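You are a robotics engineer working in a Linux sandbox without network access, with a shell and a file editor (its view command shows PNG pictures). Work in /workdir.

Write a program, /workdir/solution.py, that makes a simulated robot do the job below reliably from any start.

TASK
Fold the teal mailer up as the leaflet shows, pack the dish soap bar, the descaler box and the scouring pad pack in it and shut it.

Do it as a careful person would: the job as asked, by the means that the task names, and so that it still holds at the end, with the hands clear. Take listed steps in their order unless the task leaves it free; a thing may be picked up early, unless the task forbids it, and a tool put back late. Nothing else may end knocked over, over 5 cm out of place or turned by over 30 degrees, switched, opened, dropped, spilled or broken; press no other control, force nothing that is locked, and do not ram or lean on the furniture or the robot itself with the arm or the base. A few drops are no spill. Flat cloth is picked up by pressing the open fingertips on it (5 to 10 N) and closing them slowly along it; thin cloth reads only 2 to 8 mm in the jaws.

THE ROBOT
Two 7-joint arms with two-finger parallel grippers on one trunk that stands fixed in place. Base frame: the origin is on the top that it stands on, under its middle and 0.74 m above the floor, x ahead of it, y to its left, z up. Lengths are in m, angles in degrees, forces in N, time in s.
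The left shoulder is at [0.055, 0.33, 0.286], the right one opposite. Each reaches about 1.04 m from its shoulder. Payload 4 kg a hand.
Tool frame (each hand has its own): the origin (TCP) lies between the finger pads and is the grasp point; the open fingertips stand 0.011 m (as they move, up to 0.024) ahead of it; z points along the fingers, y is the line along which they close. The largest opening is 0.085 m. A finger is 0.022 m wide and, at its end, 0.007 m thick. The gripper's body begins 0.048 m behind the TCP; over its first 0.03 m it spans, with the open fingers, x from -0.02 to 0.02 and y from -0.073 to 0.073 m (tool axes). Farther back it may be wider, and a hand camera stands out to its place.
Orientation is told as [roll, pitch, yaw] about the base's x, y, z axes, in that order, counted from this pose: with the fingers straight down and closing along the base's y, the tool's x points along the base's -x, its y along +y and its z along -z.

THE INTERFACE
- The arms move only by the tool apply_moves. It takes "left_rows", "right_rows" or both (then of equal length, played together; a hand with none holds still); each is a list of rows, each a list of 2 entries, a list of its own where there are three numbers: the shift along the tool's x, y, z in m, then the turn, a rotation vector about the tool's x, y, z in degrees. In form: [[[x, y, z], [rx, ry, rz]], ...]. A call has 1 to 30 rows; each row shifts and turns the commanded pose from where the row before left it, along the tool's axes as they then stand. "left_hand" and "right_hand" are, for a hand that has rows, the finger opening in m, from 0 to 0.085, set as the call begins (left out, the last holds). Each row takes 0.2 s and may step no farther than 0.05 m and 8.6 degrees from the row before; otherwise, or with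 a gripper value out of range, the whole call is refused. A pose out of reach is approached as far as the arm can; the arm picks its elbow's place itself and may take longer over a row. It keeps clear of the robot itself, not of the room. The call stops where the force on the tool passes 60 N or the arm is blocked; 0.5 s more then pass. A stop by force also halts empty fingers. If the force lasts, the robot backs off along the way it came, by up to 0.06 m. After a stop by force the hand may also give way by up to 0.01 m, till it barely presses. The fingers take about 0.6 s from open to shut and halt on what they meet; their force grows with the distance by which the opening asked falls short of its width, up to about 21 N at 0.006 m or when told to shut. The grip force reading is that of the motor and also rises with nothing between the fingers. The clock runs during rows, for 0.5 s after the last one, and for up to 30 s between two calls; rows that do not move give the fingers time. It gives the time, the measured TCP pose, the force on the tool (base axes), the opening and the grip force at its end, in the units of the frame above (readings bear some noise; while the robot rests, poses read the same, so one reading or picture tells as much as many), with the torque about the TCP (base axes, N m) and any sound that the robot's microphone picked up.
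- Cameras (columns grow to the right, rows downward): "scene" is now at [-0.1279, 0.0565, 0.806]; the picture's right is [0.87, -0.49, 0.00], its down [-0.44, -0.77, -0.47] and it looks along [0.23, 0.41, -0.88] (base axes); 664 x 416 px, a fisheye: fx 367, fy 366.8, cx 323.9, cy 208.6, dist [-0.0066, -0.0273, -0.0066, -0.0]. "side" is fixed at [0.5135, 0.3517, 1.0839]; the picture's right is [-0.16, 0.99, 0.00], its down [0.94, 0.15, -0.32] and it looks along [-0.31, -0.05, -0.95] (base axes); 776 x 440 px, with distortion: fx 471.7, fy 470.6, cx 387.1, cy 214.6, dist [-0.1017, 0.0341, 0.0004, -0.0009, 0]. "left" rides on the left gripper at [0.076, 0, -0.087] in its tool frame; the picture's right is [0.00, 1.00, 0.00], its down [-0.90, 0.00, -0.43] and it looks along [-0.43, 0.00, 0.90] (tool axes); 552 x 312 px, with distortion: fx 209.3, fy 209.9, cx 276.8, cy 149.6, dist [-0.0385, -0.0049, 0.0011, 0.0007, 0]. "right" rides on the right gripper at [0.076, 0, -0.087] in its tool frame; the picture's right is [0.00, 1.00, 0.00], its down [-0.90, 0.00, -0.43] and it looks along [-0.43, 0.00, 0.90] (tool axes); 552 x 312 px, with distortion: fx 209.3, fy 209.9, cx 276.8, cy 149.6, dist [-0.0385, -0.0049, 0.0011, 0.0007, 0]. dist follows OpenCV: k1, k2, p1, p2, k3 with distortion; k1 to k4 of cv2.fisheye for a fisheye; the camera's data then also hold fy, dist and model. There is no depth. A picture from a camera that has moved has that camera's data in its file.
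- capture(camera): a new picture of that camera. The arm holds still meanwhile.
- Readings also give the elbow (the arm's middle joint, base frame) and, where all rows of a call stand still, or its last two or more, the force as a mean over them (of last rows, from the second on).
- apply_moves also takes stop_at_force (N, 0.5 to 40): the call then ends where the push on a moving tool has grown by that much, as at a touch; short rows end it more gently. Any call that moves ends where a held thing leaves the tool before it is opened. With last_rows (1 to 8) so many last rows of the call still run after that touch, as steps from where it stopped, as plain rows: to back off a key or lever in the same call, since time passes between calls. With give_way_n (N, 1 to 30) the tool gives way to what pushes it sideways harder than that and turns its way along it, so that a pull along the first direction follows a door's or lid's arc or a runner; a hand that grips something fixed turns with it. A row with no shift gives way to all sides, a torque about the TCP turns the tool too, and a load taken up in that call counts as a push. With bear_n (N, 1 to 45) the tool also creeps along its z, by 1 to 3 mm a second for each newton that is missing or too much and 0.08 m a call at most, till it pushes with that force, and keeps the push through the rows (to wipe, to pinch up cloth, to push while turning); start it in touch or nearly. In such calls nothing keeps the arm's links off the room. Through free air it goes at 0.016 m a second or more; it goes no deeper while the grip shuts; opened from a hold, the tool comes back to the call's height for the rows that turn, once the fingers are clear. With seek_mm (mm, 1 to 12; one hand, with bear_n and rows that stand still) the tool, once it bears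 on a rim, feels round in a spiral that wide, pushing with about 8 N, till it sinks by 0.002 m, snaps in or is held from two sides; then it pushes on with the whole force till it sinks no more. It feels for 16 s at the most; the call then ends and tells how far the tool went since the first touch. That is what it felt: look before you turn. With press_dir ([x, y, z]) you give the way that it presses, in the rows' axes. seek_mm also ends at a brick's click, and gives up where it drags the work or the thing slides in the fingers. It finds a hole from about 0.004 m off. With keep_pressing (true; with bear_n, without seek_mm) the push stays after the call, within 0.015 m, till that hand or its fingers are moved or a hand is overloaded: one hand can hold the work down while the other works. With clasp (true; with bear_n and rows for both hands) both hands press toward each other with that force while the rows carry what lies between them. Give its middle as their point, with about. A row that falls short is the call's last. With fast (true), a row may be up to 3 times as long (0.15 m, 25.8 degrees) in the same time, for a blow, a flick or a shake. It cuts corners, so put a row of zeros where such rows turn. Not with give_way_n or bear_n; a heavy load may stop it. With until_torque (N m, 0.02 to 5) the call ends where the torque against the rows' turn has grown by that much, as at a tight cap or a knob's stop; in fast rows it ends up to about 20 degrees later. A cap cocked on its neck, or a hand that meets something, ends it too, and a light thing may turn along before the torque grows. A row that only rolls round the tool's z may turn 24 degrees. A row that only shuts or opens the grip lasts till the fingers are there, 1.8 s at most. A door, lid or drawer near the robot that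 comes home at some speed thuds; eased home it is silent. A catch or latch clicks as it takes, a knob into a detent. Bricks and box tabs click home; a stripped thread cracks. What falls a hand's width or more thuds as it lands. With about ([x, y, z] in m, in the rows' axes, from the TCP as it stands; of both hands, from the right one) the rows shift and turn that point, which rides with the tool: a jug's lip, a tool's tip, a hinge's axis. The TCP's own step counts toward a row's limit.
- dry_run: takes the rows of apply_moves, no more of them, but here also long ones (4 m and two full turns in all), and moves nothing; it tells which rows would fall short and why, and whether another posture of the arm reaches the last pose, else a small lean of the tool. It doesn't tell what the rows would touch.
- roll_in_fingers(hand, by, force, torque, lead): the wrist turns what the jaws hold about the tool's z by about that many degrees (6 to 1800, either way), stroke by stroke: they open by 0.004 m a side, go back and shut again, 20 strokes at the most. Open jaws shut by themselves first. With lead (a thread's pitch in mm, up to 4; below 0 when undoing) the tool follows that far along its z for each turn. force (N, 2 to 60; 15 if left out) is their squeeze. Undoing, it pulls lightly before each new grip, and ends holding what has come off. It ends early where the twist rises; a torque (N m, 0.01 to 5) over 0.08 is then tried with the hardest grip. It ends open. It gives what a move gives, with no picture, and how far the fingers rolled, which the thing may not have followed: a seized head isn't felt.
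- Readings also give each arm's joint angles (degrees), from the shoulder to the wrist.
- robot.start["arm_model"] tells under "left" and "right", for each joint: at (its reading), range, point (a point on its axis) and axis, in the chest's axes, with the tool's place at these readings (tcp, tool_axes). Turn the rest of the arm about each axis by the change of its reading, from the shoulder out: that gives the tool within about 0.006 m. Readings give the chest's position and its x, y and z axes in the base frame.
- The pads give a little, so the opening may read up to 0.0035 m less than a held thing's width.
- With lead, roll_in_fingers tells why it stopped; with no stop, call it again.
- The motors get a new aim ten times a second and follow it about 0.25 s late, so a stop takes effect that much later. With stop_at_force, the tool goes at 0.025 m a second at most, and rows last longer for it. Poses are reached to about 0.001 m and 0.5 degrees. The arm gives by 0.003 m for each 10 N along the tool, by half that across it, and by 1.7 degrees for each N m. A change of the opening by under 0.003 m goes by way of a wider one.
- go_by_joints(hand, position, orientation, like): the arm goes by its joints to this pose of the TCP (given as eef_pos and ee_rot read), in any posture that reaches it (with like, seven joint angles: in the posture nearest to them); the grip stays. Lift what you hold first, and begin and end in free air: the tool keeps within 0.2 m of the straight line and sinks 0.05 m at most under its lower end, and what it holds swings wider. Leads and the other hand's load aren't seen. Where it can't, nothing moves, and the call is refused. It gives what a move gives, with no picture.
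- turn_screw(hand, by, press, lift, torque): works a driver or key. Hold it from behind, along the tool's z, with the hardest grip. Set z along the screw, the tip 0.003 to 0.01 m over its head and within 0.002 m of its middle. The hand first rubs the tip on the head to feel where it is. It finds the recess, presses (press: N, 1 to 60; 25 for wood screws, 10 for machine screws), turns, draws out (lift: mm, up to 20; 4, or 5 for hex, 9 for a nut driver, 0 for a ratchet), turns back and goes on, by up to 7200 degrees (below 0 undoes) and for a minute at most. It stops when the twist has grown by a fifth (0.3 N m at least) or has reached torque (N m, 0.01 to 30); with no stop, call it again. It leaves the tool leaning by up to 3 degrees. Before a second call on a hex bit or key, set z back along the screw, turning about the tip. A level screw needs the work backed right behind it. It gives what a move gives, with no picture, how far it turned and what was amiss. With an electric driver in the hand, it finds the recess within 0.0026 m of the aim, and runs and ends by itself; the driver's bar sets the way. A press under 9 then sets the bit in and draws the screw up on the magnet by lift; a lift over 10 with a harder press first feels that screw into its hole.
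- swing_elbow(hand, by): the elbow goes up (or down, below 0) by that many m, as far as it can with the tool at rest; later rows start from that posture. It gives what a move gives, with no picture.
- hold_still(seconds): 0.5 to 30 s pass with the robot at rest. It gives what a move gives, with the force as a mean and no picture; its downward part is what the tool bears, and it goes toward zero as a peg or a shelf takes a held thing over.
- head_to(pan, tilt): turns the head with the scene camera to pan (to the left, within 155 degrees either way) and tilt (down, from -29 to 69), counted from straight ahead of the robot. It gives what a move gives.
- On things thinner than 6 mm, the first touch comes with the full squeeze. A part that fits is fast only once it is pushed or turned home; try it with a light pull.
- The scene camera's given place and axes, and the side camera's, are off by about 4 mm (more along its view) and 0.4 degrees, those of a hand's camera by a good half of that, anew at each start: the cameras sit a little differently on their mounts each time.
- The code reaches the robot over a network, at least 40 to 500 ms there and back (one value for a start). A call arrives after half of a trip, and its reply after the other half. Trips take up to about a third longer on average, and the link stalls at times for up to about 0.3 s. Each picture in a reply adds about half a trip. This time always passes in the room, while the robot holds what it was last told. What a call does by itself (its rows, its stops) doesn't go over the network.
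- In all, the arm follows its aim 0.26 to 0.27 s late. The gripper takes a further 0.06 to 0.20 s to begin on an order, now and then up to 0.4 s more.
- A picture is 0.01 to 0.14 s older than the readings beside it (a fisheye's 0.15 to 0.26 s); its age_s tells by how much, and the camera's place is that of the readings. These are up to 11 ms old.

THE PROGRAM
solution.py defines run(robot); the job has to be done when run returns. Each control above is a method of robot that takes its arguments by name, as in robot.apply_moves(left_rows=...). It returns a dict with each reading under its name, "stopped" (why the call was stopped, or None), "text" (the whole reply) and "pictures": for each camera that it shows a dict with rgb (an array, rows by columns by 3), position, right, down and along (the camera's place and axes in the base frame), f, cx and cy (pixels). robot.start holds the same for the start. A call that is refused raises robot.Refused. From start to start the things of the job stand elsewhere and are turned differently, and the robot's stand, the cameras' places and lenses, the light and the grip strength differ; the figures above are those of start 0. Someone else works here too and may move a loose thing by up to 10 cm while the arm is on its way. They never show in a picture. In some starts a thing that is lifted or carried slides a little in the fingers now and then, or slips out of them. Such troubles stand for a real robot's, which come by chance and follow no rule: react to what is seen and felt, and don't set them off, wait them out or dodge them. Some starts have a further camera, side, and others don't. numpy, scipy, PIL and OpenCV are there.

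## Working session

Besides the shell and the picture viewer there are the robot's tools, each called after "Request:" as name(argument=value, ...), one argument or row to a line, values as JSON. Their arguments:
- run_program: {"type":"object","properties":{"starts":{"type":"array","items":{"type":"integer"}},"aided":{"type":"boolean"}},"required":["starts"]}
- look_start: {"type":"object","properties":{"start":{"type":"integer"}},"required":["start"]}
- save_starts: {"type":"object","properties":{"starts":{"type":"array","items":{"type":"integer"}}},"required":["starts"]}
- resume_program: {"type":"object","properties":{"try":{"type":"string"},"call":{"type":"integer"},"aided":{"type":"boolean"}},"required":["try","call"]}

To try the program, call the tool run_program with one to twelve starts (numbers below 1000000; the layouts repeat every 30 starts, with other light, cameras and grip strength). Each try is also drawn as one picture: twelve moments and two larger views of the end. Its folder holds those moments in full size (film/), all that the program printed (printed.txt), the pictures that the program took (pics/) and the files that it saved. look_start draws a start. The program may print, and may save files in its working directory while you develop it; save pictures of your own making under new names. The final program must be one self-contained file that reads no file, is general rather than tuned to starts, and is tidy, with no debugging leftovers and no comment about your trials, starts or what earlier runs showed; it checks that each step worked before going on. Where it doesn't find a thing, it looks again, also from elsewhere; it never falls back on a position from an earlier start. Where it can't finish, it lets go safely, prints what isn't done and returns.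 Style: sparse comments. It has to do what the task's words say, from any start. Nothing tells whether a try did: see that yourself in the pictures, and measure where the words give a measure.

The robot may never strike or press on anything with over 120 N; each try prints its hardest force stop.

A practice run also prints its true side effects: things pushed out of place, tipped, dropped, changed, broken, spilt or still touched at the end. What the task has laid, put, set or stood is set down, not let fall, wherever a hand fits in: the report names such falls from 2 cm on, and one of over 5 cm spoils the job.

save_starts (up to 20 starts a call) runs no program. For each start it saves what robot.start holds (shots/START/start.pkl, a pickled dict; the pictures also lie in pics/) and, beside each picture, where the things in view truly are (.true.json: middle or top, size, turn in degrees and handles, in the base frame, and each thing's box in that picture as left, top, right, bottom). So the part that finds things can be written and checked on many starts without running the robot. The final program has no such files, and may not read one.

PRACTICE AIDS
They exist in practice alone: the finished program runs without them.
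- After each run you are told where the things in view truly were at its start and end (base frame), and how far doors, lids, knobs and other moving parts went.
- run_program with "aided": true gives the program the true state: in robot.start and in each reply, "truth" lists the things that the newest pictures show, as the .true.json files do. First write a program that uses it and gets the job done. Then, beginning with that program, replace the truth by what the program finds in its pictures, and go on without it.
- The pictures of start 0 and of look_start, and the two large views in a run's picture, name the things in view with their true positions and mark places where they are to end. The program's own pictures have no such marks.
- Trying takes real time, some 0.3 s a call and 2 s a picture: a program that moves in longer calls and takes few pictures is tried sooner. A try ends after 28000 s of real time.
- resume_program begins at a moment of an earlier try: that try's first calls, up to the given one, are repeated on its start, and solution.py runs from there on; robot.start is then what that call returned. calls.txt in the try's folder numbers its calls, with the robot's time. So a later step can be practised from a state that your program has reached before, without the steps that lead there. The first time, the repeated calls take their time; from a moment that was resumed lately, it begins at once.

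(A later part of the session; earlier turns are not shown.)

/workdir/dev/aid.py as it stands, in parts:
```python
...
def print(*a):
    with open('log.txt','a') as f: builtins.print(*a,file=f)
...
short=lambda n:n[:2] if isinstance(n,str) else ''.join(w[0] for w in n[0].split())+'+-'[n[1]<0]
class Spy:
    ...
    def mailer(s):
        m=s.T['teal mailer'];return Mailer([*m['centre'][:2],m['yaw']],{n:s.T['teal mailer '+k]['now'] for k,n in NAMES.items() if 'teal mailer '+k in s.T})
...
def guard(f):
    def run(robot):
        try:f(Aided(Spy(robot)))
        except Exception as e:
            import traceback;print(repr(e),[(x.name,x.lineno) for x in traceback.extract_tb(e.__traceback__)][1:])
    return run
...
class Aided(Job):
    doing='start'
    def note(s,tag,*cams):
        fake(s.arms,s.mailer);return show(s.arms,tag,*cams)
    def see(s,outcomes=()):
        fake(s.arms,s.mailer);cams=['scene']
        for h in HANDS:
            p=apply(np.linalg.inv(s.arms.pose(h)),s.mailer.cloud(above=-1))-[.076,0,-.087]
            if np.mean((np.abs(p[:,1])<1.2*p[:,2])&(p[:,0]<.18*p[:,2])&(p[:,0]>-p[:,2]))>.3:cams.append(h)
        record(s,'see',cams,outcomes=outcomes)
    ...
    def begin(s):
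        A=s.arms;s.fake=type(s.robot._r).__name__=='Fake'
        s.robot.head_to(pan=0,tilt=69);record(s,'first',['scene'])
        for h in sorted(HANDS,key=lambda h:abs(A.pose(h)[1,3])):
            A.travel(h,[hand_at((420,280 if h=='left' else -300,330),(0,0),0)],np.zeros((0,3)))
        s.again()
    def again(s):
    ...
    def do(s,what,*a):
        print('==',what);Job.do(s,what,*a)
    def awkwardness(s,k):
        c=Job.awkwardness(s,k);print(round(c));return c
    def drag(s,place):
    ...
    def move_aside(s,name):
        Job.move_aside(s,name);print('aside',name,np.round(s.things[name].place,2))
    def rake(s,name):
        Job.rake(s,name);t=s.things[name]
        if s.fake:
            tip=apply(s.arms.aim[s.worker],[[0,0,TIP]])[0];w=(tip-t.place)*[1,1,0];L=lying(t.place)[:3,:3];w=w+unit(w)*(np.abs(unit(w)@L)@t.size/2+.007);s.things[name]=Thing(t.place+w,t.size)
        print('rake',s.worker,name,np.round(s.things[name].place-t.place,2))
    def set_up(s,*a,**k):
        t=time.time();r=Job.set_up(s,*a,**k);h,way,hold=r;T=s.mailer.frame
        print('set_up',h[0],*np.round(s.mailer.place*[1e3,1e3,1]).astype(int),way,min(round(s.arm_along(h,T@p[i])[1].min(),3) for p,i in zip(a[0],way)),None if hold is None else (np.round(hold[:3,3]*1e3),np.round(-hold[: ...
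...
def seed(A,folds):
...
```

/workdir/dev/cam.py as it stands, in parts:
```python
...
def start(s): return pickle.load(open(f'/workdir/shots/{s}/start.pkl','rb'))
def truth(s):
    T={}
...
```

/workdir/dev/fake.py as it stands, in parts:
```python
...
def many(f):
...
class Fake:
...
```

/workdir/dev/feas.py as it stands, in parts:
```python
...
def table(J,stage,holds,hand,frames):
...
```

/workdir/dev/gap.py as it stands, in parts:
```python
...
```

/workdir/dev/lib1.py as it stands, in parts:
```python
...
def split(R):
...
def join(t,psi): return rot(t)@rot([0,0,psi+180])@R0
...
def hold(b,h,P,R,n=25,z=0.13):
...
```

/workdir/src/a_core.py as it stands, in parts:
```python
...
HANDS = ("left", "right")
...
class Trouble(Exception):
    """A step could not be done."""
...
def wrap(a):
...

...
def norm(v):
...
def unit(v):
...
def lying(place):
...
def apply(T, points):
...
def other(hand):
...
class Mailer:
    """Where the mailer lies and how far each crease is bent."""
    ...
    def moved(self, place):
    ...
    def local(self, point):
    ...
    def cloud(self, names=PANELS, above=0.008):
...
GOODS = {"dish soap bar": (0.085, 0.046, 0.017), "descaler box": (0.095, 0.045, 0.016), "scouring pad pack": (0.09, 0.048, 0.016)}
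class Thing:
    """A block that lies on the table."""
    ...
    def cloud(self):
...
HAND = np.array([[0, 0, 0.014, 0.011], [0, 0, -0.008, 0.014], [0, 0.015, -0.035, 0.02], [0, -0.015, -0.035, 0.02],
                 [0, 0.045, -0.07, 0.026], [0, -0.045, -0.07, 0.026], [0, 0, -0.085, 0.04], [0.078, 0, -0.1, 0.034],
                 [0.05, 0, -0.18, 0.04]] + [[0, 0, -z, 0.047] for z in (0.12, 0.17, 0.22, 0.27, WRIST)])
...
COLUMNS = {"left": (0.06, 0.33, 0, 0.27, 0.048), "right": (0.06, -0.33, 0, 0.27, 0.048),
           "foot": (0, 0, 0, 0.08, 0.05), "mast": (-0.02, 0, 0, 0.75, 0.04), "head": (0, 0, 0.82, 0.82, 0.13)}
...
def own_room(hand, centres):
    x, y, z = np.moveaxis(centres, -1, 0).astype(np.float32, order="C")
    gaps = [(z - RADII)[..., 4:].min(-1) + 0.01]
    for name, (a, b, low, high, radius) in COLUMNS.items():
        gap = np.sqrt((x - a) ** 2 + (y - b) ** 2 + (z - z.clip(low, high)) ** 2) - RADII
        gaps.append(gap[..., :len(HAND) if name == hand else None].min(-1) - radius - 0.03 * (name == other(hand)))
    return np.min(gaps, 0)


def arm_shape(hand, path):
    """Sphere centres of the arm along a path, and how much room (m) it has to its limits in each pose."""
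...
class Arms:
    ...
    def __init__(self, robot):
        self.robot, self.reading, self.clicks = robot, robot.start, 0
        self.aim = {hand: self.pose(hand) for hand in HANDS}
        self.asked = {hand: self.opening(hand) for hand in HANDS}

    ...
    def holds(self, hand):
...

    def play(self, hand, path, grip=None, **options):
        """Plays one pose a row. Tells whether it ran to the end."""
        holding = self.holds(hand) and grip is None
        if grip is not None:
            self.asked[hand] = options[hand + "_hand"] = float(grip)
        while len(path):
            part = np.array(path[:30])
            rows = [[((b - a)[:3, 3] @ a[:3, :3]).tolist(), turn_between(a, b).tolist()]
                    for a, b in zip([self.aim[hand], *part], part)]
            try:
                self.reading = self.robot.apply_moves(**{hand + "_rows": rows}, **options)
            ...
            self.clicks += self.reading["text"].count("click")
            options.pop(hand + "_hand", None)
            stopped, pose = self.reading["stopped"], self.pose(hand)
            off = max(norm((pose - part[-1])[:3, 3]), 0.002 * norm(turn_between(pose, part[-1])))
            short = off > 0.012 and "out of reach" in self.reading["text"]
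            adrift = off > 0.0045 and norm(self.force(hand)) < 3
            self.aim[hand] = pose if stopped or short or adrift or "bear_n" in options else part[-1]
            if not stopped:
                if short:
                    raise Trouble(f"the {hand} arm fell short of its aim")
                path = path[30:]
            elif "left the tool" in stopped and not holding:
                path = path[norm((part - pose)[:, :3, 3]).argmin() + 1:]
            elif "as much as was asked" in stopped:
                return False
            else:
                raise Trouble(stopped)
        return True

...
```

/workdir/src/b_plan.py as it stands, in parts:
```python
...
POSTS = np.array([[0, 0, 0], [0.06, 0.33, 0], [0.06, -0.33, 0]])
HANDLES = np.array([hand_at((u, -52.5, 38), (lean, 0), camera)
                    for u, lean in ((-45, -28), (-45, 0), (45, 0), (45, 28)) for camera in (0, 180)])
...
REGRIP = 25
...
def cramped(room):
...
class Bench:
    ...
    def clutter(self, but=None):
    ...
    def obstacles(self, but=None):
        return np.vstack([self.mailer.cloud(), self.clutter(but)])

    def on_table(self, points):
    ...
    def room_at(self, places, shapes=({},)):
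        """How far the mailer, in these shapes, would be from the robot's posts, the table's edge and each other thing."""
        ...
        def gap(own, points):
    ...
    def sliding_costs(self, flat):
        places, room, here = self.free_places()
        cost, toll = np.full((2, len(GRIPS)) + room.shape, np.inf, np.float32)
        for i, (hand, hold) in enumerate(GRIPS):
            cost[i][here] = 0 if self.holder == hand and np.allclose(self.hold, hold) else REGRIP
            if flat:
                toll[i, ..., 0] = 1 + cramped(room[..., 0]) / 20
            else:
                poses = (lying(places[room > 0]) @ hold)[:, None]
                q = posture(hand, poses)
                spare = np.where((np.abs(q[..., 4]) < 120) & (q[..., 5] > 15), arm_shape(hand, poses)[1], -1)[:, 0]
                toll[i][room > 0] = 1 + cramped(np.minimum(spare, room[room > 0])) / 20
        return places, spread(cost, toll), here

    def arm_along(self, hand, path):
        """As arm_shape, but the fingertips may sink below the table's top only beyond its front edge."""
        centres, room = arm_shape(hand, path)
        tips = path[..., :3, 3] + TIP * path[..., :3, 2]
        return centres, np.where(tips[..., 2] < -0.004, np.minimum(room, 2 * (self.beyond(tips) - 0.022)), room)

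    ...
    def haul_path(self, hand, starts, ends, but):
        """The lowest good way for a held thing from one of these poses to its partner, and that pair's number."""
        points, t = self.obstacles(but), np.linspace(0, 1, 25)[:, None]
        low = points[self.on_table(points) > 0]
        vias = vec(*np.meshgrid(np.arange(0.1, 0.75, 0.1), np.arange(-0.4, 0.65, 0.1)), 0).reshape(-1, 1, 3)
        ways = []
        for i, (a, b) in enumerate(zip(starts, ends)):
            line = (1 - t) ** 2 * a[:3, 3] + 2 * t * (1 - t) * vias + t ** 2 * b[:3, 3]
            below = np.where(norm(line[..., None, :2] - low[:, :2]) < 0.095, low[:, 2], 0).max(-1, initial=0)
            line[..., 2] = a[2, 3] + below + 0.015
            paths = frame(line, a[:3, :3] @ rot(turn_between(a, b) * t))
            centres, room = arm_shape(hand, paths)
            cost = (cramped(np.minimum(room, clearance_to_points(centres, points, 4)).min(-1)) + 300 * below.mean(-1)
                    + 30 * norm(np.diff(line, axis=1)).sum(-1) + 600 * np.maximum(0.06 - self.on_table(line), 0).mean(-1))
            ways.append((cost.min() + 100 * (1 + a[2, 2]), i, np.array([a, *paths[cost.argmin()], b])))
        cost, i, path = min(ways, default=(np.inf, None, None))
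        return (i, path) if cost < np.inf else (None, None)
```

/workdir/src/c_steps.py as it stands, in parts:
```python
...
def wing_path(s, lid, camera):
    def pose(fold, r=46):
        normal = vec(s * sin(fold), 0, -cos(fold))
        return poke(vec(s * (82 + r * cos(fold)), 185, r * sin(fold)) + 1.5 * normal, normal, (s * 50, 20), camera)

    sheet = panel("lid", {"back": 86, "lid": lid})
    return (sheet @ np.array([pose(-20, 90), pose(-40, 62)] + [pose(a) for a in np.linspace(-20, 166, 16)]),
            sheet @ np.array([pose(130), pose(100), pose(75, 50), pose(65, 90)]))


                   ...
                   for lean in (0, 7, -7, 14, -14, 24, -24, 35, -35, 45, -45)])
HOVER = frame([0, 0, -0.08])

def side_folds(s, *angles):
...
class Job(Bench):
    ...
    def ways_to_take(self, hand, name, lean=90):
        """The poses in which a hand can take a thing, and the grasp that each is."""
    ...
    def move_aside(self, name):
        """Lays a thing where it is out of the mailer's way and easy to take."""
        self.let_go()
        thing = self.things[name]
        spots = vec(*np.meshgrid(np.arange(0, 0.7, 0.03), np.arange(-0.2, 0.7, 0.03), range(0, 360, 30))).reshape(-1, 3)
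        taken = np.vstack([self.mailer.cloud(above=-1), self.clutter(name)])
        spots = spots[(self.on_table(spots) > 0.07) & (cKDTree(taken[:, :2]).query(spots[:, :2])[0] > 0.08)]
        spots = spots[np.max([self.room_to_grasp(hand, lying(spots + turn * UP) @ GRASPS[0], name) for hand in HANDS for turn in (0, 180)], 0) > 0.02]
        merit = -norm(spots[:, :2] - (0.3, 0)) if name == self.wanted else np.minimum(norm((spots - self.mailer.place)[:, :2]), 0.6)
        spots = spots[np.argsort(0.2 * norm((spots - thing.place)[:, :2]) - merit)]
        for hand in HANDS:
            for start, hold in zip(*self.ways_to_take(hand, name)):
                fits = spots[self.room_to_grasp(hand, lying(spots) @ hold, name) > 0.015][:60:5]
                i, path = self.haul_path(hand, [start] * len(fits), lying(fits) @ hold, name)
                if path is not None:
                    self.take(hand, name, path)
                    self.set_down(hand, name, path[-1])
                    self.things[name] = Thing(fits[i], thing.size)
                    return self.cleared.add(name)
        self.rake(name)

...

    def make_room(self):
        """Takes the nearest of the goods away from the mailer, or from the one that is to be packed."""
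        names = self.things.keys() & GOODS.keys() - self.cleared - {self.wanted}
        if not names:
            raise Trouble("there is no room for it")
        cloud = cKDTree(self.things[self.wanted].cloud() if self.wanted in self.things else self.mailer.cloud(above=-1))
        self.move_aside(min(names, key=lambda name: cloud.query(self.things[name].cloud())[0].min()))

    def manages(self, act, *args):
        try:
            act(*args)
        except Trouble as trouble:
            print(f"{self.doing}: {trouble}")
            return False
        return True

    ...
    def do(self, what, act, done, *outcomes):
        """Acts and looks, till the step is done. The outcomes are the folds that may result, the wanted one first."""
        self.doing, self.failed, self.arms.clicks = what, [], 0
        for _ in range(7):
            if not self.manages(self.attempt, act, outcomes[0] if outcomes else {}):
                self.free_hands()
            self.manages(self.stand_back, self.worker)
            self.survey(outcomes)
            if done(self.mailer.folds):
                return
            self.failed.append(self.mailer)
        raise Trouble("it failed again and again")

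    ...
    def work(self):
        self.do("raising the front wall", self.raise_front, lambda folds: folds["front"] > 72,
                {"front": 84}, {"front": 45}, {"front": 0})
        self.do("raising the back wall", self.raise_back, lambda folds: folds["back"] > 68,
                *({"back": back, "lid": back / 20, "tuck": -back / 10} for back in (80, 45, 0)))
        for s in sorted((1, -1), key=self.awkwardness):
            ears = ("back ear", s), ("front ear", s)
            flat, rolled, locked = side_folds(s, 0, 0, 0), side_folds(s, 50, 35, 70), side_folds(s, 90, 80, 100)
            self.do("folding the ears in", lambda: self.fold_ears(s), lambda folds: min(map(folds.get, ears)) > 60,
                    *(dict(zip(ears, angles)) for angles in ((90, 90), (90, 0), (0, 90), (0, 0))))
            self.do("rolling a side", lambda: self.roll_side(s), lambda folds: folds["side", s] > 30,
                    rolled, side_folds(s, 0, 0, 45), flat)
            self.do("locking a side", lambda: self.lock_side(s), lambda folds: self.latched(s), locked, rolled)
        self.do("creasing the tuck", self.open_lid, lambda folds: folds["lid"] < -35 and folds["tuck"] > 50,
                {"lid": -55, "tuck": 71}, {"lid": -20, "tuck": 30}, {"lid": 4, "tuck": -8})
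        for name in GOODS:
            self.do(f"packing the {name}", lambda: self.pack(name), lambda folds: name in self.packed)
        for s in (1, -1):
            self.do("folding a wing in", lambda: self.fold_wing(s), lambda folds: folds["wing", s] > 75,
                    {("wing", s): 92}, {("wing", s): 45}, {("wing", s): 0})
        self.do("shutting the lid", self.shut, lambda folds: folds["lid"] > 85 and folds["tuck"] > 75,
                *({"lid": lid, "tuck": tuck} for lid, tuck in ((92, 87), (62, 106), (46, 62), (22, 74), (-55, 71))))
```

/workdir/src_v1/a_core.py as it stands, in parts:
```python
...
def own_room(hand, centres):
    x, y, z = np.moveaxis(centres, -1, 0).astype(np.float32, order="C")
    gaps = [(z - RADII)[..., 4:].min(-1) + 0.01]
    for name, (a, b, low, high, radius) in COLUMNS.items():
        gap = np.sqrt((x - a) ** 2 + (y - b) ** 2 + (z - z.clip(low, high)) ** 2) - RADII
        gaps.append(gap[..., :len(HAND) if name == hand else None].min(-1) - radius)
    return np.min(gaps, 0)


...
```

```bash
cd /workdir; cat dev/rd.py | head -20; sed -n '/== rolling/,/== locking/p' runs/066_start38/log.txt | head -12 | cut -c1-170; python3 dev/gap.py 38 548 568; python3 dev/rd.py 38 l 553 568;  grep -B3 -m1 '^led' runs/066_start38/log.txt | cut -c1-150; python3 dev/rd.py 38 r 1392 1412
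```

```text
# dev/rd.py START l|r a b : fingertip in the mailer frame (as of the nearest earlier look) for calls a..b of the newest run of that start
import sys;sys.path.insert(0,'/workdir/dev');a=sys.argv[1:];sys.argv=['x']
from fake import *
d=sorted(glob.glob('/workdir/runs/*_start'+a[0]))[-1]
h={'l':'left','r':'right'}[a[1]];R=many(d+'/readings.pkl');L=many(d+'/looks.pkl')
for r in R:
    if not float(a[2])<=r['time_s']<=float(a[3]):continue
    t=[l for l in L if l['reading']['time_s']<=r['time_s']][-1]['truth']['teal mailer'];M=Mailer([*t['centre'][:2],t['yaw']])
    Q=Rotation.from_euler('xyz',r[h+'_ee_rot'],degrees=True).as_matrix()@DOWNWARD
    print(round(r['time_s']),*np.round(M.local(r[h+'_eef_pos']+Q[:,2]*TIP),1),'| g',round(r[h+'_gripper_width']*1000,1),'F',*np.round(r[h+'_wrist_force']@M.axes,1),(r['stopped'] or '')[11:18])
== rolling a side
carry left 11 [  0.22   -0.095 508.   ]
  see #290 t493 L0.0,0.2,0.1 R0.1,0.2,0.0 M222,-97,148 fr=84
set_up r 222 -97 148 [0] 0.041 (array([ 56., -52.,  59.]), array([ 0.47, -0.  ]), 0) 46.0 s
  see #299 t505 L-0.1,0.1,-0.2 R0.2,-0.2,0.0 M222,-97,148 fr=89
tilted #303 t510 L-2.0,-0.3,6.7 R0.6,-0.7,0.6 M221,-96,148 tilt6 s+=3 t+=3
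lifted #307 t516 L0.7,0.2,0.6 R0.1,-0.2,-0.4 M223,-97,148 tilt1 s+=0 t+=1 s-=41 t-=8 i-=7
stood #310 t520 L0.5,0.4,0.2 R-0.8,-0.3,0.2 M223,-97,148 tilt1 fe-=90 be-=90 s-=90 t-=4 i-=3
rolled #313 t528 L-5.2,-2.1,-5.1 R10.0,5.4,23.4 M226,-98,148 t-=66 i-=93
  see #320 t535 L0.1,-0.2,-0.2 R0.1,0.2,-0.3 M223,-97,148 tilt1 fe-=87 be-=83 s-=50 t-=35 i-=51
== locking a side
== rolling a side
550.5 l -20 -164 148 fr 110 r -140 177 390 tu 169
552.5 l -48 -172 124 i- 71 r -140 177 390 tu 169
554.7 l -82 -152 116 i- 78 r -140 177 390 tu 169
555.7 l -82 -151 117 i- 78 r -140 177 390 tu 169
558.7 l -49 -85 98 i- 22 r -140 177 390 tu 169
561.0 l -23 -69 56 fr 3 r -140 177 390 tu 169
567.2 l -25 -71 52 fr 3 r -140 177 390 tu 169
555 -106.6 -127.6 107.4 | g 0.4 F -0.2 0.6 0.0 
556 -106.5 -127.8 107.2 | g 0.4 F 1.1 0.2 0.4 
559 -71.2 -63.0 89.0 | g 75.2 F -1.0 -0.5 -0.2 
561 -44.6 -47.3 47.4 | g 77.9 F 4.8 2.1 18.3 
567 -45.6 -49.6 43.3 | g 38.2 F 0.0 1.1 10.4 
  see #828 t1360 L-0.1,0.4,0.0 R0.2,-0.0,-0.1 M177,-133,-110 
set_up r 202 -83 -110 [1] 0.032 None 35.5 s
  see #850 t1393 L-0.1,0.0,-0.1 R0.1,0.0,-0.2 M202,-81,-110 
led #855 t1409 L-0.0,-0.0,0.0 R1.3,-1.9,8.1 M179,-71,-114 li=41 tu=130 w+=88 w-=88
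1392 -25.8 221.7 175.4 | g 0.0 F -0.9 0.4 0.4 
1393 31.6 215.9 175.8 | g 0.0 F 0.4 -0.5 -0.4 
1396 31.1 195.9 152.3 | g 59.6 F -0.1 0.2 -0.4 
1402 29.9 27.2 135.7 | g 59.9 F 0.3 -0.3 3.1 
1407 30.0 -9.4 87.4 | g 61.2 F 0.6 -1.8 8.5 
1409 30.0 -9.4 87.4 | g 61.2 F 1.6 -1.9 9.0 
```

```bash
cd /workdir; for d in runs/066_start{38,46,52,56,33,43,60} runs/062_start71 runs/061_start{34,39}; do echo "$d $(sed -n '/== folding a wing/,/^led/p' $d/log.txt | grep -o 'w[+-]=[0-9-]*\|li=[0-9-]*\|tu=[0-9]*' | tr '\n' ' ') ears $(grep -o '[fb]e[+-]=[4-9][0-9]' $d/log.txt | awk -F= '!s[$1]++' | tr '\n' ' ') $(grep -m1 -B1 '^led' $d/log.txt | grep -o 'M[-0-9,]*' | tr '\n' ' ')"; done; dev/lg 52 1,300 | sed -n '/== shutting/,$p' | grep -v 'stopped' | head -12;  dev/lg 33 1,300 | sed -n '/== shutting/,$p' | grep -v 'stopped' | head -9; dev/lg 43 1,300 | sed -n '/== shutting/,$p' | grep -v 'stopped' | head -19
```

```text
runs/066_start38 tu=75 w+=86 li=-56 w-=86 li=41 tu=130 w+=88 w-=88  ears fe-=87 be-=83 be+=86 fe+=86  M202,-81,-110 M179,-71,-114 
runs/066_start46 tu=75 w+=88 tu=73 tu=75 w-=89 tu=73 li=62 tu=109  ears be-=84 fe-=87 be+=92 fe+=88  M166,-58,-110 M165,-58,-110 
runs/066_start52 tu=74 w+=90 w-=90 li=64 tu=106  ears be+=82 fe+=88 be-=89 fe-=87  M304,-234,-54 M303,-235,-54 
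runs/066_start56 tu=74 w+=88 w-=89 li=65 tu=106  ears fe+=88 be+=82 be-=91 fe-=87  M295,-315,22 M295,-315,22 
runs/066_start33 li=-58 tu=76 w+=87 tu=74 tu=76 w-=88 tu=74 li=64 tu=108 w+=89  ears be+=84 fe+=89 be-=91 fe-=88  M365,-357,-30 M364,-357,-30 
runs/066_start43 w+=92 w-=90 li=63 tu=107  ears be+=83 fe+=87 be-=92 fe-=87  M338,-363,24 M338,-363,24 
runs/066_start60 tu=74 w+=91 w-=91 li=61 tu=109  ears be+=83 fe+=89 be-=92 fe-=89  M290,-32,-107 M289,-33,-107 
runs/062_start71 tu=74 w+=90 w-=91 li=62 tu=108  ears be+=84 fe+=88 be-=91 fe-=88  M311,-140,-101 M311,-141,-101 
runs/061_start34 tu=74 w+=88 w-=88 li=64 tu=109  ears be+=80 fe+=88 be-=86 fe-=88  M225,-52,-145 M224,-51,-145 
runs/061_start39 tu=74 w+=89 w-=89 li=64 tu=109  ears be+=82 fe+=88 be-=86 fe-=89  M350,75,154 M351,76,154 
== shutting the lid
carry left 4 [ 0.303 -0.232 -54. ]
set_up l 303 -232 -54 [0] 0.028 None
led #859 t1543 l-0.1,-0.4,3.0 R0.0,-0.2,-0.1 M303,-235,-54 li=64 tu=106
turned #861 t1547 l2.1,0.8,2.0 R0.4,-0.4,0.0 M299,-238,-56 ba=86 li=67 tu=103
pressed 0.0931 #864 t1553 l-2.6,2.2,12.3 R-0.0,0.1,0.0 M298,-241,-56 ba=88
 see #874 t1562 M290,-245,-55 li=28 tu=75
set_up l 290 -245 -55 [0] 0.044 None
led #884 t1580 l0.6,-1.9,4.3 R0.3,-0.2,0.1 M296,-241,-55 li=64 tu=95
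 see #892 t1587 M322,-217,-53 ba=91 li=60 tu=75 t+=80
set_up l 322 -217 -53 [0] 0.051 None
 see #898 t1593 M322,-217,-53 li=31
== shutting the lid
carry right 5 [ 0.364 -0.357 -30. ]
 see #747 t1411 M364,-357,-78 tu=74
set_up r 364 -357 -30 [0] 0.028 None
led #771 t1462 l0.0,0.1,-0.0 R-0.5,0.3,2.5 M364,-357,-30 ba=86 li=64 tu=108 w+=89
turned #773 t1466 l0.2,-0.1,0.9 R-0.2,1.8,3.2 M363,-362,-32 ba=88 tu=105
pressed 0.0965 #776 t1472 l-0.0,0.0,0.0 R-3.0,3.1,12.6 M363,-363,-32 ba=90
 see #784 t1482 M363,-363,-32 li=66
set_up r 363 -363 -32 [0] 0.094 None
== shutting the lid
carry right 6 [ 0.338 -0.363 384. ]
set_up r 338 -363 24 [0] 0.04 None
led #754 t1282 l-0.0,-0.1,-0.1 R0.1,-0.2,2.8 M338,-363,24 li=63 tu=107
turned #756 t1285 l1.0,0.2,0.5 R-0.2,0.7,3.0 M341,-368,23 ba=87 li=65 tu=104
pressed 0.0867 #759 t1292 l-0.0,-0.1,0.0 R-1.6,1.8,13.1 M341,-367,23 ba=90 li=74 tu=102
set_up r 340 -364 24 [0] 0.041 None
led #780 t1319 l0.0,0.0,0.0 R0.1,0.1,0.0 M340,-364,24 
turned #782 t1320 l-0.2,0.0,0.3 R-0.1,-0.1,0.2 M340,-364,24 
pressed 0.0874 #785 t1326 l0.1,0.1,-0.0 R-2.2,4.2,12.1 M344,-369,23 tu=104
set_up r 344 -369 23 [0] 0.045 None
led #803 t1350 l0.1,0.1,-0.0 R0.1,-0.1,0.0 M344,-369,23 
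turned #805 t1352 l-0.2,-0.0,0.2 R-0.4,0.1,0.0 M344,-369,23 
pressed 0.0869 #808 t1358 l-0.0,-0.0,-0.0 R-2.0,4.3,12.3 M347,-372,22 
set_up r 347 -372 22 [0] 0.049 None
led #826 t1382 l0.3,-0.0,-0.1 R-0.0,0.0,-0.1 M347,-372,22 
turned #828 t1383 l-0.1,-0.1,-0.0 R0.0,0.2,0.0 M347,-372,22 
pressed 0.0875 #831 t1390 l0.0,-0.0,-0.0 R-0.5,3.8,11.8 M350,-378,21 
set_up r 350 -378 21 [0] 0.052 None
```

```bash
cd /workdir; cat > /tmp/q.py <<'E'
import sys;sys.path.insert(0,'dev')
from fake import *
for st in (52,33,43,60,46,56):
  L=many(f'runs/066_start{st}/looks.pkl');o=None;print(st,end=' ')
  for l in L:
    if l['packed']:
        t=l['truth']['teal mailer'];M=Mailer([*t['centre'][:2],t['yaw']])
        x=np.array([[*M.local(np.array(l['truth'][n]['centre']))[:2],wrap(2*(l['truth'][n]['yaw']-t['yaw']-90))/2] for n in l['packed']])
        if np.abs(x).max()<12 and(o is None or o.shape!=x.shape or np.abs(o-x).max()>1.2):print(l['doing'][:4],*[','.join('%.1f'%a for a in y) for y in x],end=' | ');o=x
  print()
E
python3 /tmp/q.py; ls runs/066_start52/pics | tail -60 | tr '\n' ' '; cat dev/pics.py
```

```text
52 pack -0.1,5.0,0.0 | pack -0.1,5.0,0.0 -0.1,5.0,0.0 | pack -0.1,5.0,0.0 -0.1,5.0,0.0 1.0,3.0,0.0 | fold 0.4,2.2,0.0 0.4,2.2,0.0 1.4,0.2,0.0 | fold -0.8,1.2,0.0 -0.8,1.2,0.0 0.8,-1.2,0.0 | fold -0.2,-1.0,0.0 -1.0,0.2,0.0 0.6,-2.2,0.0 | fold -0.4,-2.0,0.0 -0.4,-2.0,0.0 0.1,-4.1,0.0 | shut -1.0,-3.0,0.0 -1.8,-2.4,0.0 -0.7,-4.4,0.0 | shut -0.1,-3.6,-1.0 -0.9,-3.0,-1.0 1.0,-5.6,-2.0 | shut -0.2,-3.6,0.0 -0.4,-2.2,0.0 -0.2,-3.6,0.0 | shut -0.3,-2.2,0.0 -0.6,-0.8,0.0 -1.7,-2.5,0.0 | shut -0.2,-2.2,0.0 -1.9,-1.2,0.0 -3.0,-2.9,0.0 | shut -1.0,-1.7,0.0 -2.2,0.1,0.0 -4.1,-1.1,0.0 | shut -1.4,-0.4,0.0 -3.1,0.6,0.0 -5.0,-0.7,0.0 | 
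33 pack 0.2,3.6,0.0 | pack 0.2,3.6,0.0 1.1,4.1,0.0 | pack 0.2,3.6,0.0 1.1,4.1,0.0 0.6,5.0,0.0 | fold -0.8,1.2,0.0 0.4,2.0,1.0 -0.6,2.2,0.0 | fold -0.2,-1.0,0.0 1.7,-1.4,1.0 0.8,-1.2,0.0 | fold 0.4,-3.1,0.0 1.3,-3.4,1.0 0.6,-2.2,1.0 | shut 0.2,-2.2,0.0 1.6,-2.5,0.0 0.5,-0.8,0.0 | shut 0.0,-3.6,1.0 1.7,-2.5,1.0 1.1,-1.7,1.0 | shut 0.3,-2.2,0.0 1.7,-2.5,0.0 1.1,-1.6,0.0 | 
43 pack 0.1,5.0,0.0 | pack -0.5,5.8,1.0 0.1,5.0,0.0 | pack -0.5,5.8,0.0 0.1,5.0,0.0 -0.7,4.4,0.0 | fold 0.3,3.0,0.0 0.3,3.0,0.0 0.2,2.0,0.0 | fold -0.1,1.0,1.0 0.9,1.1,0.0 1.0,0.1,0.0 | fold 0.1,-1.0,1.0 1.1,-0.9,0.0 1.1,-0.9,-1.0 | 
60 pack 1.1,4.0,0.0 | pack 1.1,5.0,0.0 0.1,5.0,0.0 | pack 1.1,5.0,0.0 0.1,5.0,0.0 0.1,4.0,0.0 | fold 0.7,3.1,0.0 -0.3,3.0,0.0 0.8,2.1,0.0 | fold 0.9,1.1,0.0 0.8,2.1,0.0 1.0,0.1,0.0 | shut 0.6,1.3,0.0 -0.7,1.9,0.0 0.6,1.3,0.0 | 
46 pack -0.3,3.6,0.0 | pack -0.3,3.6,0.0 -0.3,3.6,0.0 | pack -0.3,3.6,0.0 -0.3,3.6,0.0 0.7,5.6,0.0 | fold 1.0,2.0,0.0 0.3,2.8,-1.0 1.1,3.4,0.0 | fold 0.0,0.0,0.0 -0.3,0.9,0.0 0.6,1.3,0.0 | fold 0.3,-0.9,0.0 0.3,-0.9,0.0 1.3,-0.6,0.0 | shut -0.9,-0.4,0.0 -0.9,-0.4,0.0 0.0,0.0,0.0 | 
56 pack -0.5,5.6,0.0 | pack -0.5,5.6,0.0 0.3,5.0,0.0 | pack -0.5,5.6,0.0 0.3,5.0,0.0 0.3,5.0,0.0 | fold 0.2,3.0,0.0 1.2,2.9,0.0 1.2,2.9,0.0 | fold -1.0,-0.1,0.0 -1.0,-0.1,0.0 -1.0,-0.1,0.0 | shut -1.0,0.2,0.0 -1.0,0.2,0.0 -0.7,1.2,0.0 | 
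913_left.json 913_left.png 914_right.json 914_right.png 918_left.json 918_left.png 924_scene.json 924_scene.png 925_left.json 925_left.png 926_right.json 926_right.png 930_scene.json 930_scene.png 931_left.json 931_left.png 932_right.json 932_right.png 936_left.json 936_left.png 938_left.json 938_left.png 941_left.json 941_left.png 953_scene.json 953_scene.png 954_left.json 954_left.png 955_right.json 955_right.png 959_scene.json 959_scene.png 960_left.json 960_left.png 961_right.json 961_right.png 965_left.json 965_left.png 967_left.json 967_left.png 970_left.json 970_left.png 981_scene.json 981_scene.png 982_left.json 982_left.png 983_right.json 983_right.png 987_scene.json 987_scene.png 988_left.json 988_left.png 989_right.json 989_right.png 993_left.json 993_left.png 995_left.json 995_left.png 998_left.json 998_left.png import sys,os; sys.path.insert(0,'/workdir/dev')
from cam import *
# usage: pics.py run cols scale [names or slice]
runs=sorted(glob.glob('/workdir/runs/*'),key=lambda d:int(os.path.basename(d).split('_')[0]))
r=sys.argv[1];d=runs[int(r)] if r.startswith('-') else [x for x in runs if int(os.path.basename(x).split('_')[0])==int(r)][0]
fs=[f for f in sorted(glob.glob(d+'/pics/*.png')) if not os.path.basename(f).startswith('000')]
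print(d,' '.join(f'{i}:'+os.path.basename(f)[:-4] for i,f in enumerate(fs)) if len(sys.argv)<5 else len(fs))
if len(sys.argv)>4:
    sel=[]
    for a in sys.argv[4:]:
        sel+= eval(f'fs[{a}]') if ':' in a else [f for f in fs if a in os.path.basename(f)] if a.isalpha() else [fs[int(a)]]
else: sel=fs
ims=[]
for f in sel:
    im=cv2.imread(f)[...,::-1];k=float(sys.argv[3])*552/im.shape[1]
    im=cv2.resize(im,None,fx=k,fy=k,interpolation=cv2.INTER_CUBIC if k>1 else cv2.INTER_AREA)
    im=(255*(im/255.)**0.7).astype(np.uint8)
    cv2.putText(im,f'{fs.index(f)}:'+os.path.basename(f)[:-4],(3,14),0,0.5,(255,255,0),1);ims.append(im)
save('a.png',grid(ims,int(sys.argv[2])))
```

```bash
cd /workdir; ls runs/066_start38/pics | grep -E '^8(4|5|6)[0-9]_.*png' | tr '\n' ' '; cat > dev/mon.py <<'E'
# dev/mon.py cols width file... -> a.png
import sys,cv2,numpy as np,os
c,w=int(sys.argv[1]),int(sys.argv[2]);I=[]
for f in sys.argv[3:]:
    im=cv2.imread(f);im=cv2.resize(im,(w,int(w*.6)),interpolation=cv2.INTER_CUBIC);im=(255*(im/255.)**.7).astype(np.uint8);cv2.putText(im,os.path.basename(f)[:-4],(3,14),0,.5,(0,255,255),1);I.append(im)
while len(I)%c:I.append(0*I[0])
cv2.imwrite('/workdir/a.png',np.vstack([np.hstack(I[i:i+c]) for i in range(0,len(I),c)]))
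E
python3 dev/mon.py 3 520 $(ls runs/066_start38/pics/*.png | grep -E '/8(4[7-9]|5[0-9]|6[0-6])_' | head -6)
```

```text
840_left.png 841_right.png 858_scene.png 859_left.png 860_right.png 
```

View /workdir/a.png

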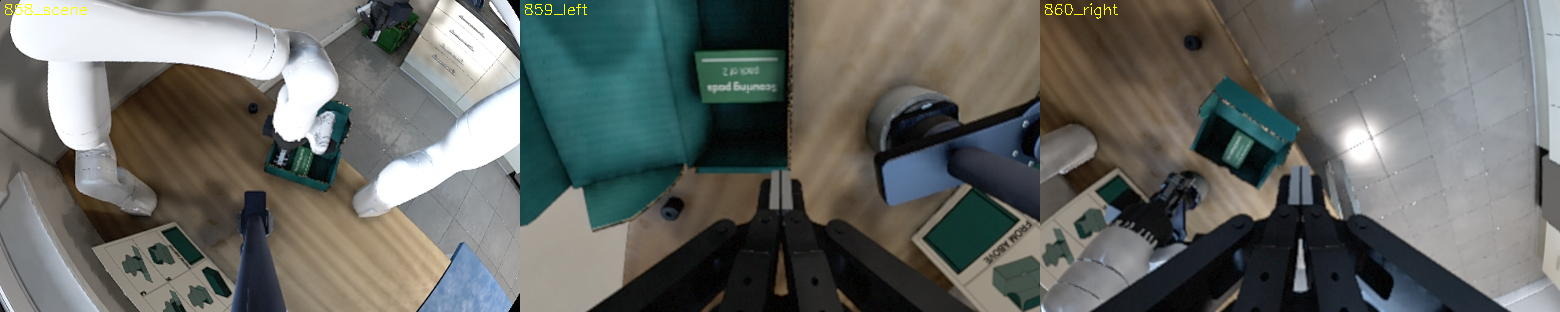

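```bash
cd /workdir; python3 - <<'E'
p='src/a_core.py';s=open(p).read()
s=s.replace("holding = self.holds(hand) and grip is None","holding = self.holds(hand) and self.asked[hand] == 0 and grip is None")
s=s.replace('''gaps.append(gap[..., :len(HAND) if name == hand else None].min(-1) - radius - 0.03 * (name == other(hand)))
''','''gaps.append(gap[..., :len(HAND) if name == hand else None].min(-1) - radius)
''')
s=s.replace('''    for name, (a, b, low, high, radius) in COLUMNS.items():
''','''    for name, (a, b, low, high, radius) in COLUMNS.items():
        if name == other(hand):
            high, radius = high + 0.13, radius + 0.03
''')
s=s.replace("self.robot, self.reading, self.clicks = robot, robot.start, 0","self.robot, self.reading, self.clicks, self.barred = robot, robot.start, 0, []")
s=s.replace('''                if short:
''','''                if short:
                    self.barred.append((hand, pose))
''')
s=s.replace('''    def play(self, hand''','''    def shape(self, hand, path):
        """As arm_shape, with no room near a pose at which this arm has fallen short."""
        centres, room = arm_shape(hand, path)
        for pose in (pose for arm, pose in self.barred if arm == hand):
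            room = np.minimum(room, norm(centres[..., :len(HAND), :] - apply(pose, HAND[:, :3])).max(-1) - 0.05)
        return centres, room

    def play(self, hand''')
open(p,'w').write(s)
p='src/b_plan.py';s=open(p).read()
s=s.replace("(q[..., 5] > 15), arm_shape(hand, poses)[1], -1)","(q[..., 5] > 15), self.arms.shape(hand, poses)[1], -1)")
s=s.replace('''        centres, room = arm_shape(hand, path)
        tips =''','''        centres, room = self.arms.shape(hand, path)
        tips =''')
s=s.replace('''            else:
                poses = (lying(places[room > 0]) @ hold)[:, None]''','''            elif hold[0, 2] == 0 or not 30 < self.mailer.folds["side", np.sign(hold[0, 3])] < 78:
                poses = (lying(places[room > 0]) @ hold)[:, None]''')
s=s.replace('''            cost[i][here] = 0 if self.holder == hand and np.allclose(self.hold, hold) else REGRIP
            if flat:
                toll[i, ..., 0] = 1 + cramped(room[..., 0]) / 20
            elif hold[0, 2] == 0 or not 30 < self.mailer.folds["side", np.sign(hold[0, 3])] < 78:
''','''            held = self.holder == hand and np.allclose(self.hold, hold)
            if not held and abs(hold[0, 2]) > 0.1 and 30 < self.mailer.folds["side", np.sign(hold[0, 3])] < 78:
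                continue
            cost[i][here] = 0 if held else REGRIP
            if flat:
                toll[i, ..., 0] = 1 + cramped(room[..., 0]) / 20
            else:
''')
open(p,'w').write(s)
p='src/c_steps.py';s=open(p).read()
s=s.replace("np.linspace(-20, 166, 16)","np.linspace(-20, WING, 16)").replace("HOVER = frame","WING = 178\nHOVER = frame")
s=s.replace("self.doing, self.failed, self.arms.clicks = what, [], 0","self.doing, self.failed, self.arms.barred, self.arms.clicks = what, [], [], 0")
a=s.index('''        for name in GOODS:
            self.do(f"packing''');b=s.index('''        for s in (1, -1):
            self.do("folding a wing''');c=s.index('        self.do("shutting the lid"')
s=s[:a]+s[b:c]+s[a:b]+s[c:]
open(p,'w').write(s)
p='dev/aid.py';s=open(p).read()
s=s.replace('''        print('==',what);Job.do''','''        if s.skip and not what.startswith(s.skip):return
        s.skip=None
        if s.until and what.startswith(s.until):raise SystemError('DONE')
        print('==',what);Job.do''').replace("    doing='start'","    doing='start';skip=until=None").replace("c=Job.awkwardness(s,k)","c=0 if s.skip else Job.awkwardness(s,k)")
open(p,'w').write(s)
E
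cat > dev/e32.py <<'E'
@guard
def run(J):
    for n,c,y in (('union nut',(.375,.007),47),('dish soap bar',(.304,.32),-23),('descaler box',(.45,.25),0),('scouring pad pack',(.207,.23),-132)):
        J.robot.T.setdefault(n,dict(centre=[*c,.01],yaw=y,size=GOODS.get(n,[.028,.028,.025])))
    seed(J.arms,{'front':90,**side_folds(1,90,80,100),**side_folds(-1,90,80,100),**{(a+' ear',s):90 for a in('front','back') for s in(1,-1)}})
    J.again();J.skip='folding a wing';J.work();print('DONE')
E
dev/mk e32; grep -B2 -m1 '== packing' runs/066_start38/log.txt | cut -c1-120; python3 - <<'E'
import re
t=[l for l in open('/workdir/runs/066_start38/log.txt').read().split('== packing')[0].split('\n') if 'see' in l][-1];T=int(re.search(r' t(\d+)',t)[1])
print([l[:60] for l in open('/workdir/runs/066_start38/calls.txt') if re.search(r'\b(%d|%d|%d)\.\d'%(T-1,T,T+1),l[:30])])
E
```

```text
  see #589 t964 L-0.1,0.1,-0.1 R-0.1,-0.3,0.1 M284,-55,-38 
  see #607 t996 L0.3,-0.1,0.0 R0.2,0.2,-0.0 M284,-56,-38 ba=83 li=-54 tu=71
== packing the dish soap bar
['604 995.8 s apply_moves\n', '605 995.9 s capture\n', '606 996.0 s capture\n', '607 996.1 s capture\n']
```

```bash
cd /workdir; cat > dev/e33.py <<'E'
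import os
@guard
def run(J):
    J.begin();n=J.robot.start['n'];rng=np.random.default_rng(n)
    J.mailer=Mailer(J.mailer.place,{'front':90,'back':84,'lid':-55,'tuck':72,('wing',1):92,('wing',-1):92,**side_folds(1,90,80,100),**side_folds(-1,90,80,100),**{(a+' ear',s):90 for a in('front','back') for s in(1,-1)}})
    if n>=30:
        for k in GOODS:
            for _ in range(50):
                t=Thing(J.things[k].place+unit([*rng.normal(size=2),0])*rng.uniform(.05,.1)+[0,0,rng.uniform(-30,30)],GOODS[k])
                if J.on_table(t.cloud()).min()>.01 and cKDTree(J.clutter(k)).query(t.cloud())[0].min()>.015 and norm(t.cloud()[:,None]-POSTS).min()>.06:J.things[k]=t;break
    while 1:
        p=np.array([rng.uniform(.15,.38),rng.uniform(-.42,.05),rng.uniform(0,360)])
        if J.room_at(p).min()>.01:break
    J.mailer=J.mailer.moved(p);J.skip='packing';J.until='shut';J.work()
E
dev/mk e33; cat dev/fsum.py; cat > /tmp/q.py <<'E'
import sys;sys.path.insert(0,'/workdir/dev')
from fake import *
import cam,builtins
os.chdir('/tmp')
def setup(n):
    T=cam.truth((n+30)%60) if n%30<10 else {};T.update(cam.truth(n));T.setdefault('union nut',dict(centre=[.31,.42 if n==0 else .32,.01],size=[.028,.028,.025]));r=cam.start(n);r.pop('pictures')
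    J=Aided(Spy(Fake(r,T)));J.again();J.mailer=Mailer((.25,-.1,180),{'front':90,'back':84,'lid':-55,'tuck':72,**side_folds(1,90,80,100),**side_folds(-1,90,80,100),**{(a+' ear',s):90 for a in('front','back') for s in(1,-1)}});return J
if __name__=='__main__':
  for n in range(30):
    J=setup(n)
    for k in GOODS:
        t=J.things[k];w=-(t.place[:2]@J.table[1,:2]+J.table[1,2])
        o=[np.round(np.degrees(np.arccos(-J.ways_to_take(h,k)[0][:,2,2].min(initial=1)))) for h in HANDS]
        if min(o)>24 or w<.15:print(n,k[:4],np.round(t.place,2),'wall %.2f'%w,*o,end=' ; ')
E
python3 /tmp/q.py
```

```text
import sys,re
o=[];last=None
for l in sys.stdin:
    l=l.strip()
    if l.startswith('=='):w=l.split();o.append('|'+w[1][:2]+w[3][:2])
    elif l.startswith('carry'):o.append('c')
    elif l.startswith('drag'):o.append('d')
    elif l.startswith('set_up'):
        k=l.split(']')[0]
        if k!=last or o[-1][0]=='|':o.append(l.split()[1].upper()+str(round(1000*float(l.split(']')[1].split()[0]))))
        last=k
    else:o.append('<'+l[:110]+'>')
print(' '.join(o))
0 desc [  0.23   0.67 -24.  ] wall 0.13 nan 180.0 ; 1 desc [0.01 0.23 3.  ] wall 0.21 180.0 180.0 ; 2 dish [0.28 0.35 7.  ] wall 0.10 7.0 nan ; 3 desc [ 0.27  0.3  84.  ] wall 0.15 24.0 0.0 ; 4 dish [   0.39    0.33 -128.  ] wall 0.14 0.0 7.0 ; 5 dish [   0.14    0.24 -168.  ] wall 0.20 35.0 35.0 ; 7 scou [  0.22  -0.06 175.  ] wall 0.50 180.0 180.0 ; 9 desc [  0.7    0.26 111.  ] wall 0.12 0.0 180.0 ; 10 desc [ 0.4   0.42 73.  ] wall 0.11 0.0 24.0 ; 11 dish [  0.04   0.23 174.  ] wall 0.22 180.0 180.0 ; 11 desc [  0.28   0.33 180.  ] wall 0.12 7.0 0.0 ; 13 dish [  0.02   0.21 -39.  ] wall 0.23 45.0 35.0 ; 13 scou [   0.14   -0.03 -109.  ] wall 0.48 180.0 180.0 ; 14 dish [  0.5    0.38 -47.  ] wall 0.13 0.0 180.0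 ; 15 scou [ 0.19  0.   14.  ] wall 0.49 180.0 180.0 ; 16 desc [   0.47    0.27 -131.  ] wall 0.12 0.0 7.0 ; 17 scou [  0.12  -0.04 -91.  ] wall 0.48 180.0 180.0 ; 19 dish [ 0.02  0.17 93.  ] wall 0.37 180.0 180.0 ; 21 scou [  0.1   -0.01 -87.  ] wall 0.45 180.0 180.0 ; 22 dish [ 0.16  0.27 45.  ] wall 0.18 180.0 180.0 ; 23 dish [  0.23   0.39 136.  ] wall 0.10 24.0 14.0 ; 23 scou [   0.23   -0.03 -127.  ] wall 0.52 180.0 180.0 ; 24 dish [  0.01   0.48 107.  ] wall 0.22 180.0 180.0 ; 24 desc [  0.2    0.62 -66.  ] wall 0.08 0.0 180.0 ; 25 dish [0.09 0.58 5.  ] wall 0.11 nan 180.0 ; 25 scou [   0.08    0.23 -173.  ] wall 0.46 45.0 180.0 ; 26 scou [   0.01    0.23 -176.  ] wall 0.26 180.0 180.0 ; 28 desc [  0.3    0.36 166.  ] wall 0.14 7.0 180.0 ; 28 scou [ 0.17  0.36 -5.  ] wall 0.14 35.0 7.0 ; 29 dish [   0.15    0.53 -152.  ] wall 0.06 180.0 180.0 ; 29 scou [ 0.04  0.23 11.  ] wall 0.36 180.0 180.0 ; /tmp/q.py:13: RuntimeWarning: invalid value encountered in arccos
  o=[np.round(np.degrees(np.arccos(-J.ways_to_take(h,k)[0][:,2,2].min(initial=1)))) for h in HANDS]
```

```bash
cd /workdir; python3 - <<'E'
p='src/b_plan.py';s=open(p).read()
s=s.replace("return np.vstack([self.mailer.cloud(), self.clutter(but)])","return np.vstack([self.clutter(but), self.mailer.cloud()])")
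s=s.replace("low = points[self.on_table(points) > 0]","low = points[len(self.walls):]")
open(p,'w').write(s)
p='src/c_steps.py';s=open(p).read()
s=s.replace('''        merit = -norm(spots[:, :2] - (0.3, 0)) if name == self.wanted else np.minimum(norm((spots - self.mailer.place)[:, :2]), 0.6)
''','''        shunned = self.things.get(self.wanted, self.mailer).place
        merit = -norm(spots[:, :2] - (0.3, 0)) if name == self.wanted else np.minimum(norm((spots - shunned)[:, :2]), 0.35 if self.wanted else 0.6)
''')
a=s.index('    def make_room(self):');b=s.index('    def manages')
s=s[:a]+'''    def make_room(self):
        """Takes what lies nearest away from the good that is to be packed, or else from the mailer."""
        wanted = self.things.get(self.wanted)
        if wanted and norm((wanted.place - self.mailer.place)[:2]) < 0.45:
            return self.set_up([[HANDLES[1:2]]], suits=lambda places: norm((places - wanted.place)[..., :2]) > 0.48)
        names = self.things.keys() & GOODS.keys() - self.cleared - {self.wanted}
        if not names:
            raise Trouble("there is no room for it")
        cloud = cKDTree(wanted.cloud() if wanted else self.mailer.cloud(above=-1))
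        self.move_aside(min(names, key=lambda name: cloud.query(self.things[name].cloud())[0].min()))

'''+s[b:]
open(p,'w').write(s)
p='dev/aid.py';s=open(p).read()
s=s.replace("Job.move_aside(s,name);print('aside',name,np.round(s.things[name].place,2))","Job.move_aside(s,name);print('aside',name[:2],*np.round(s.things[name].place*[100,100,1]).astype(int))")
s=s.replace("print('rake',s.worker,name,np.round(s.things[name].place-t.place,2))","print('rake',s.worker[0])")
s=s.replace("import traceback;print(repr(e),","import traceback;print('DONE') if isinstance(e,SystemError) else print(repr(e),")
open(p,'w').write(s)
E
dev/mk e33; (dev/fk "*range(0,30)" "*range(30,60)" > /tmp/fk_out.txt 2>&1 &) ; sleep 8; dev/mk e32
```

```text
(no output)
```

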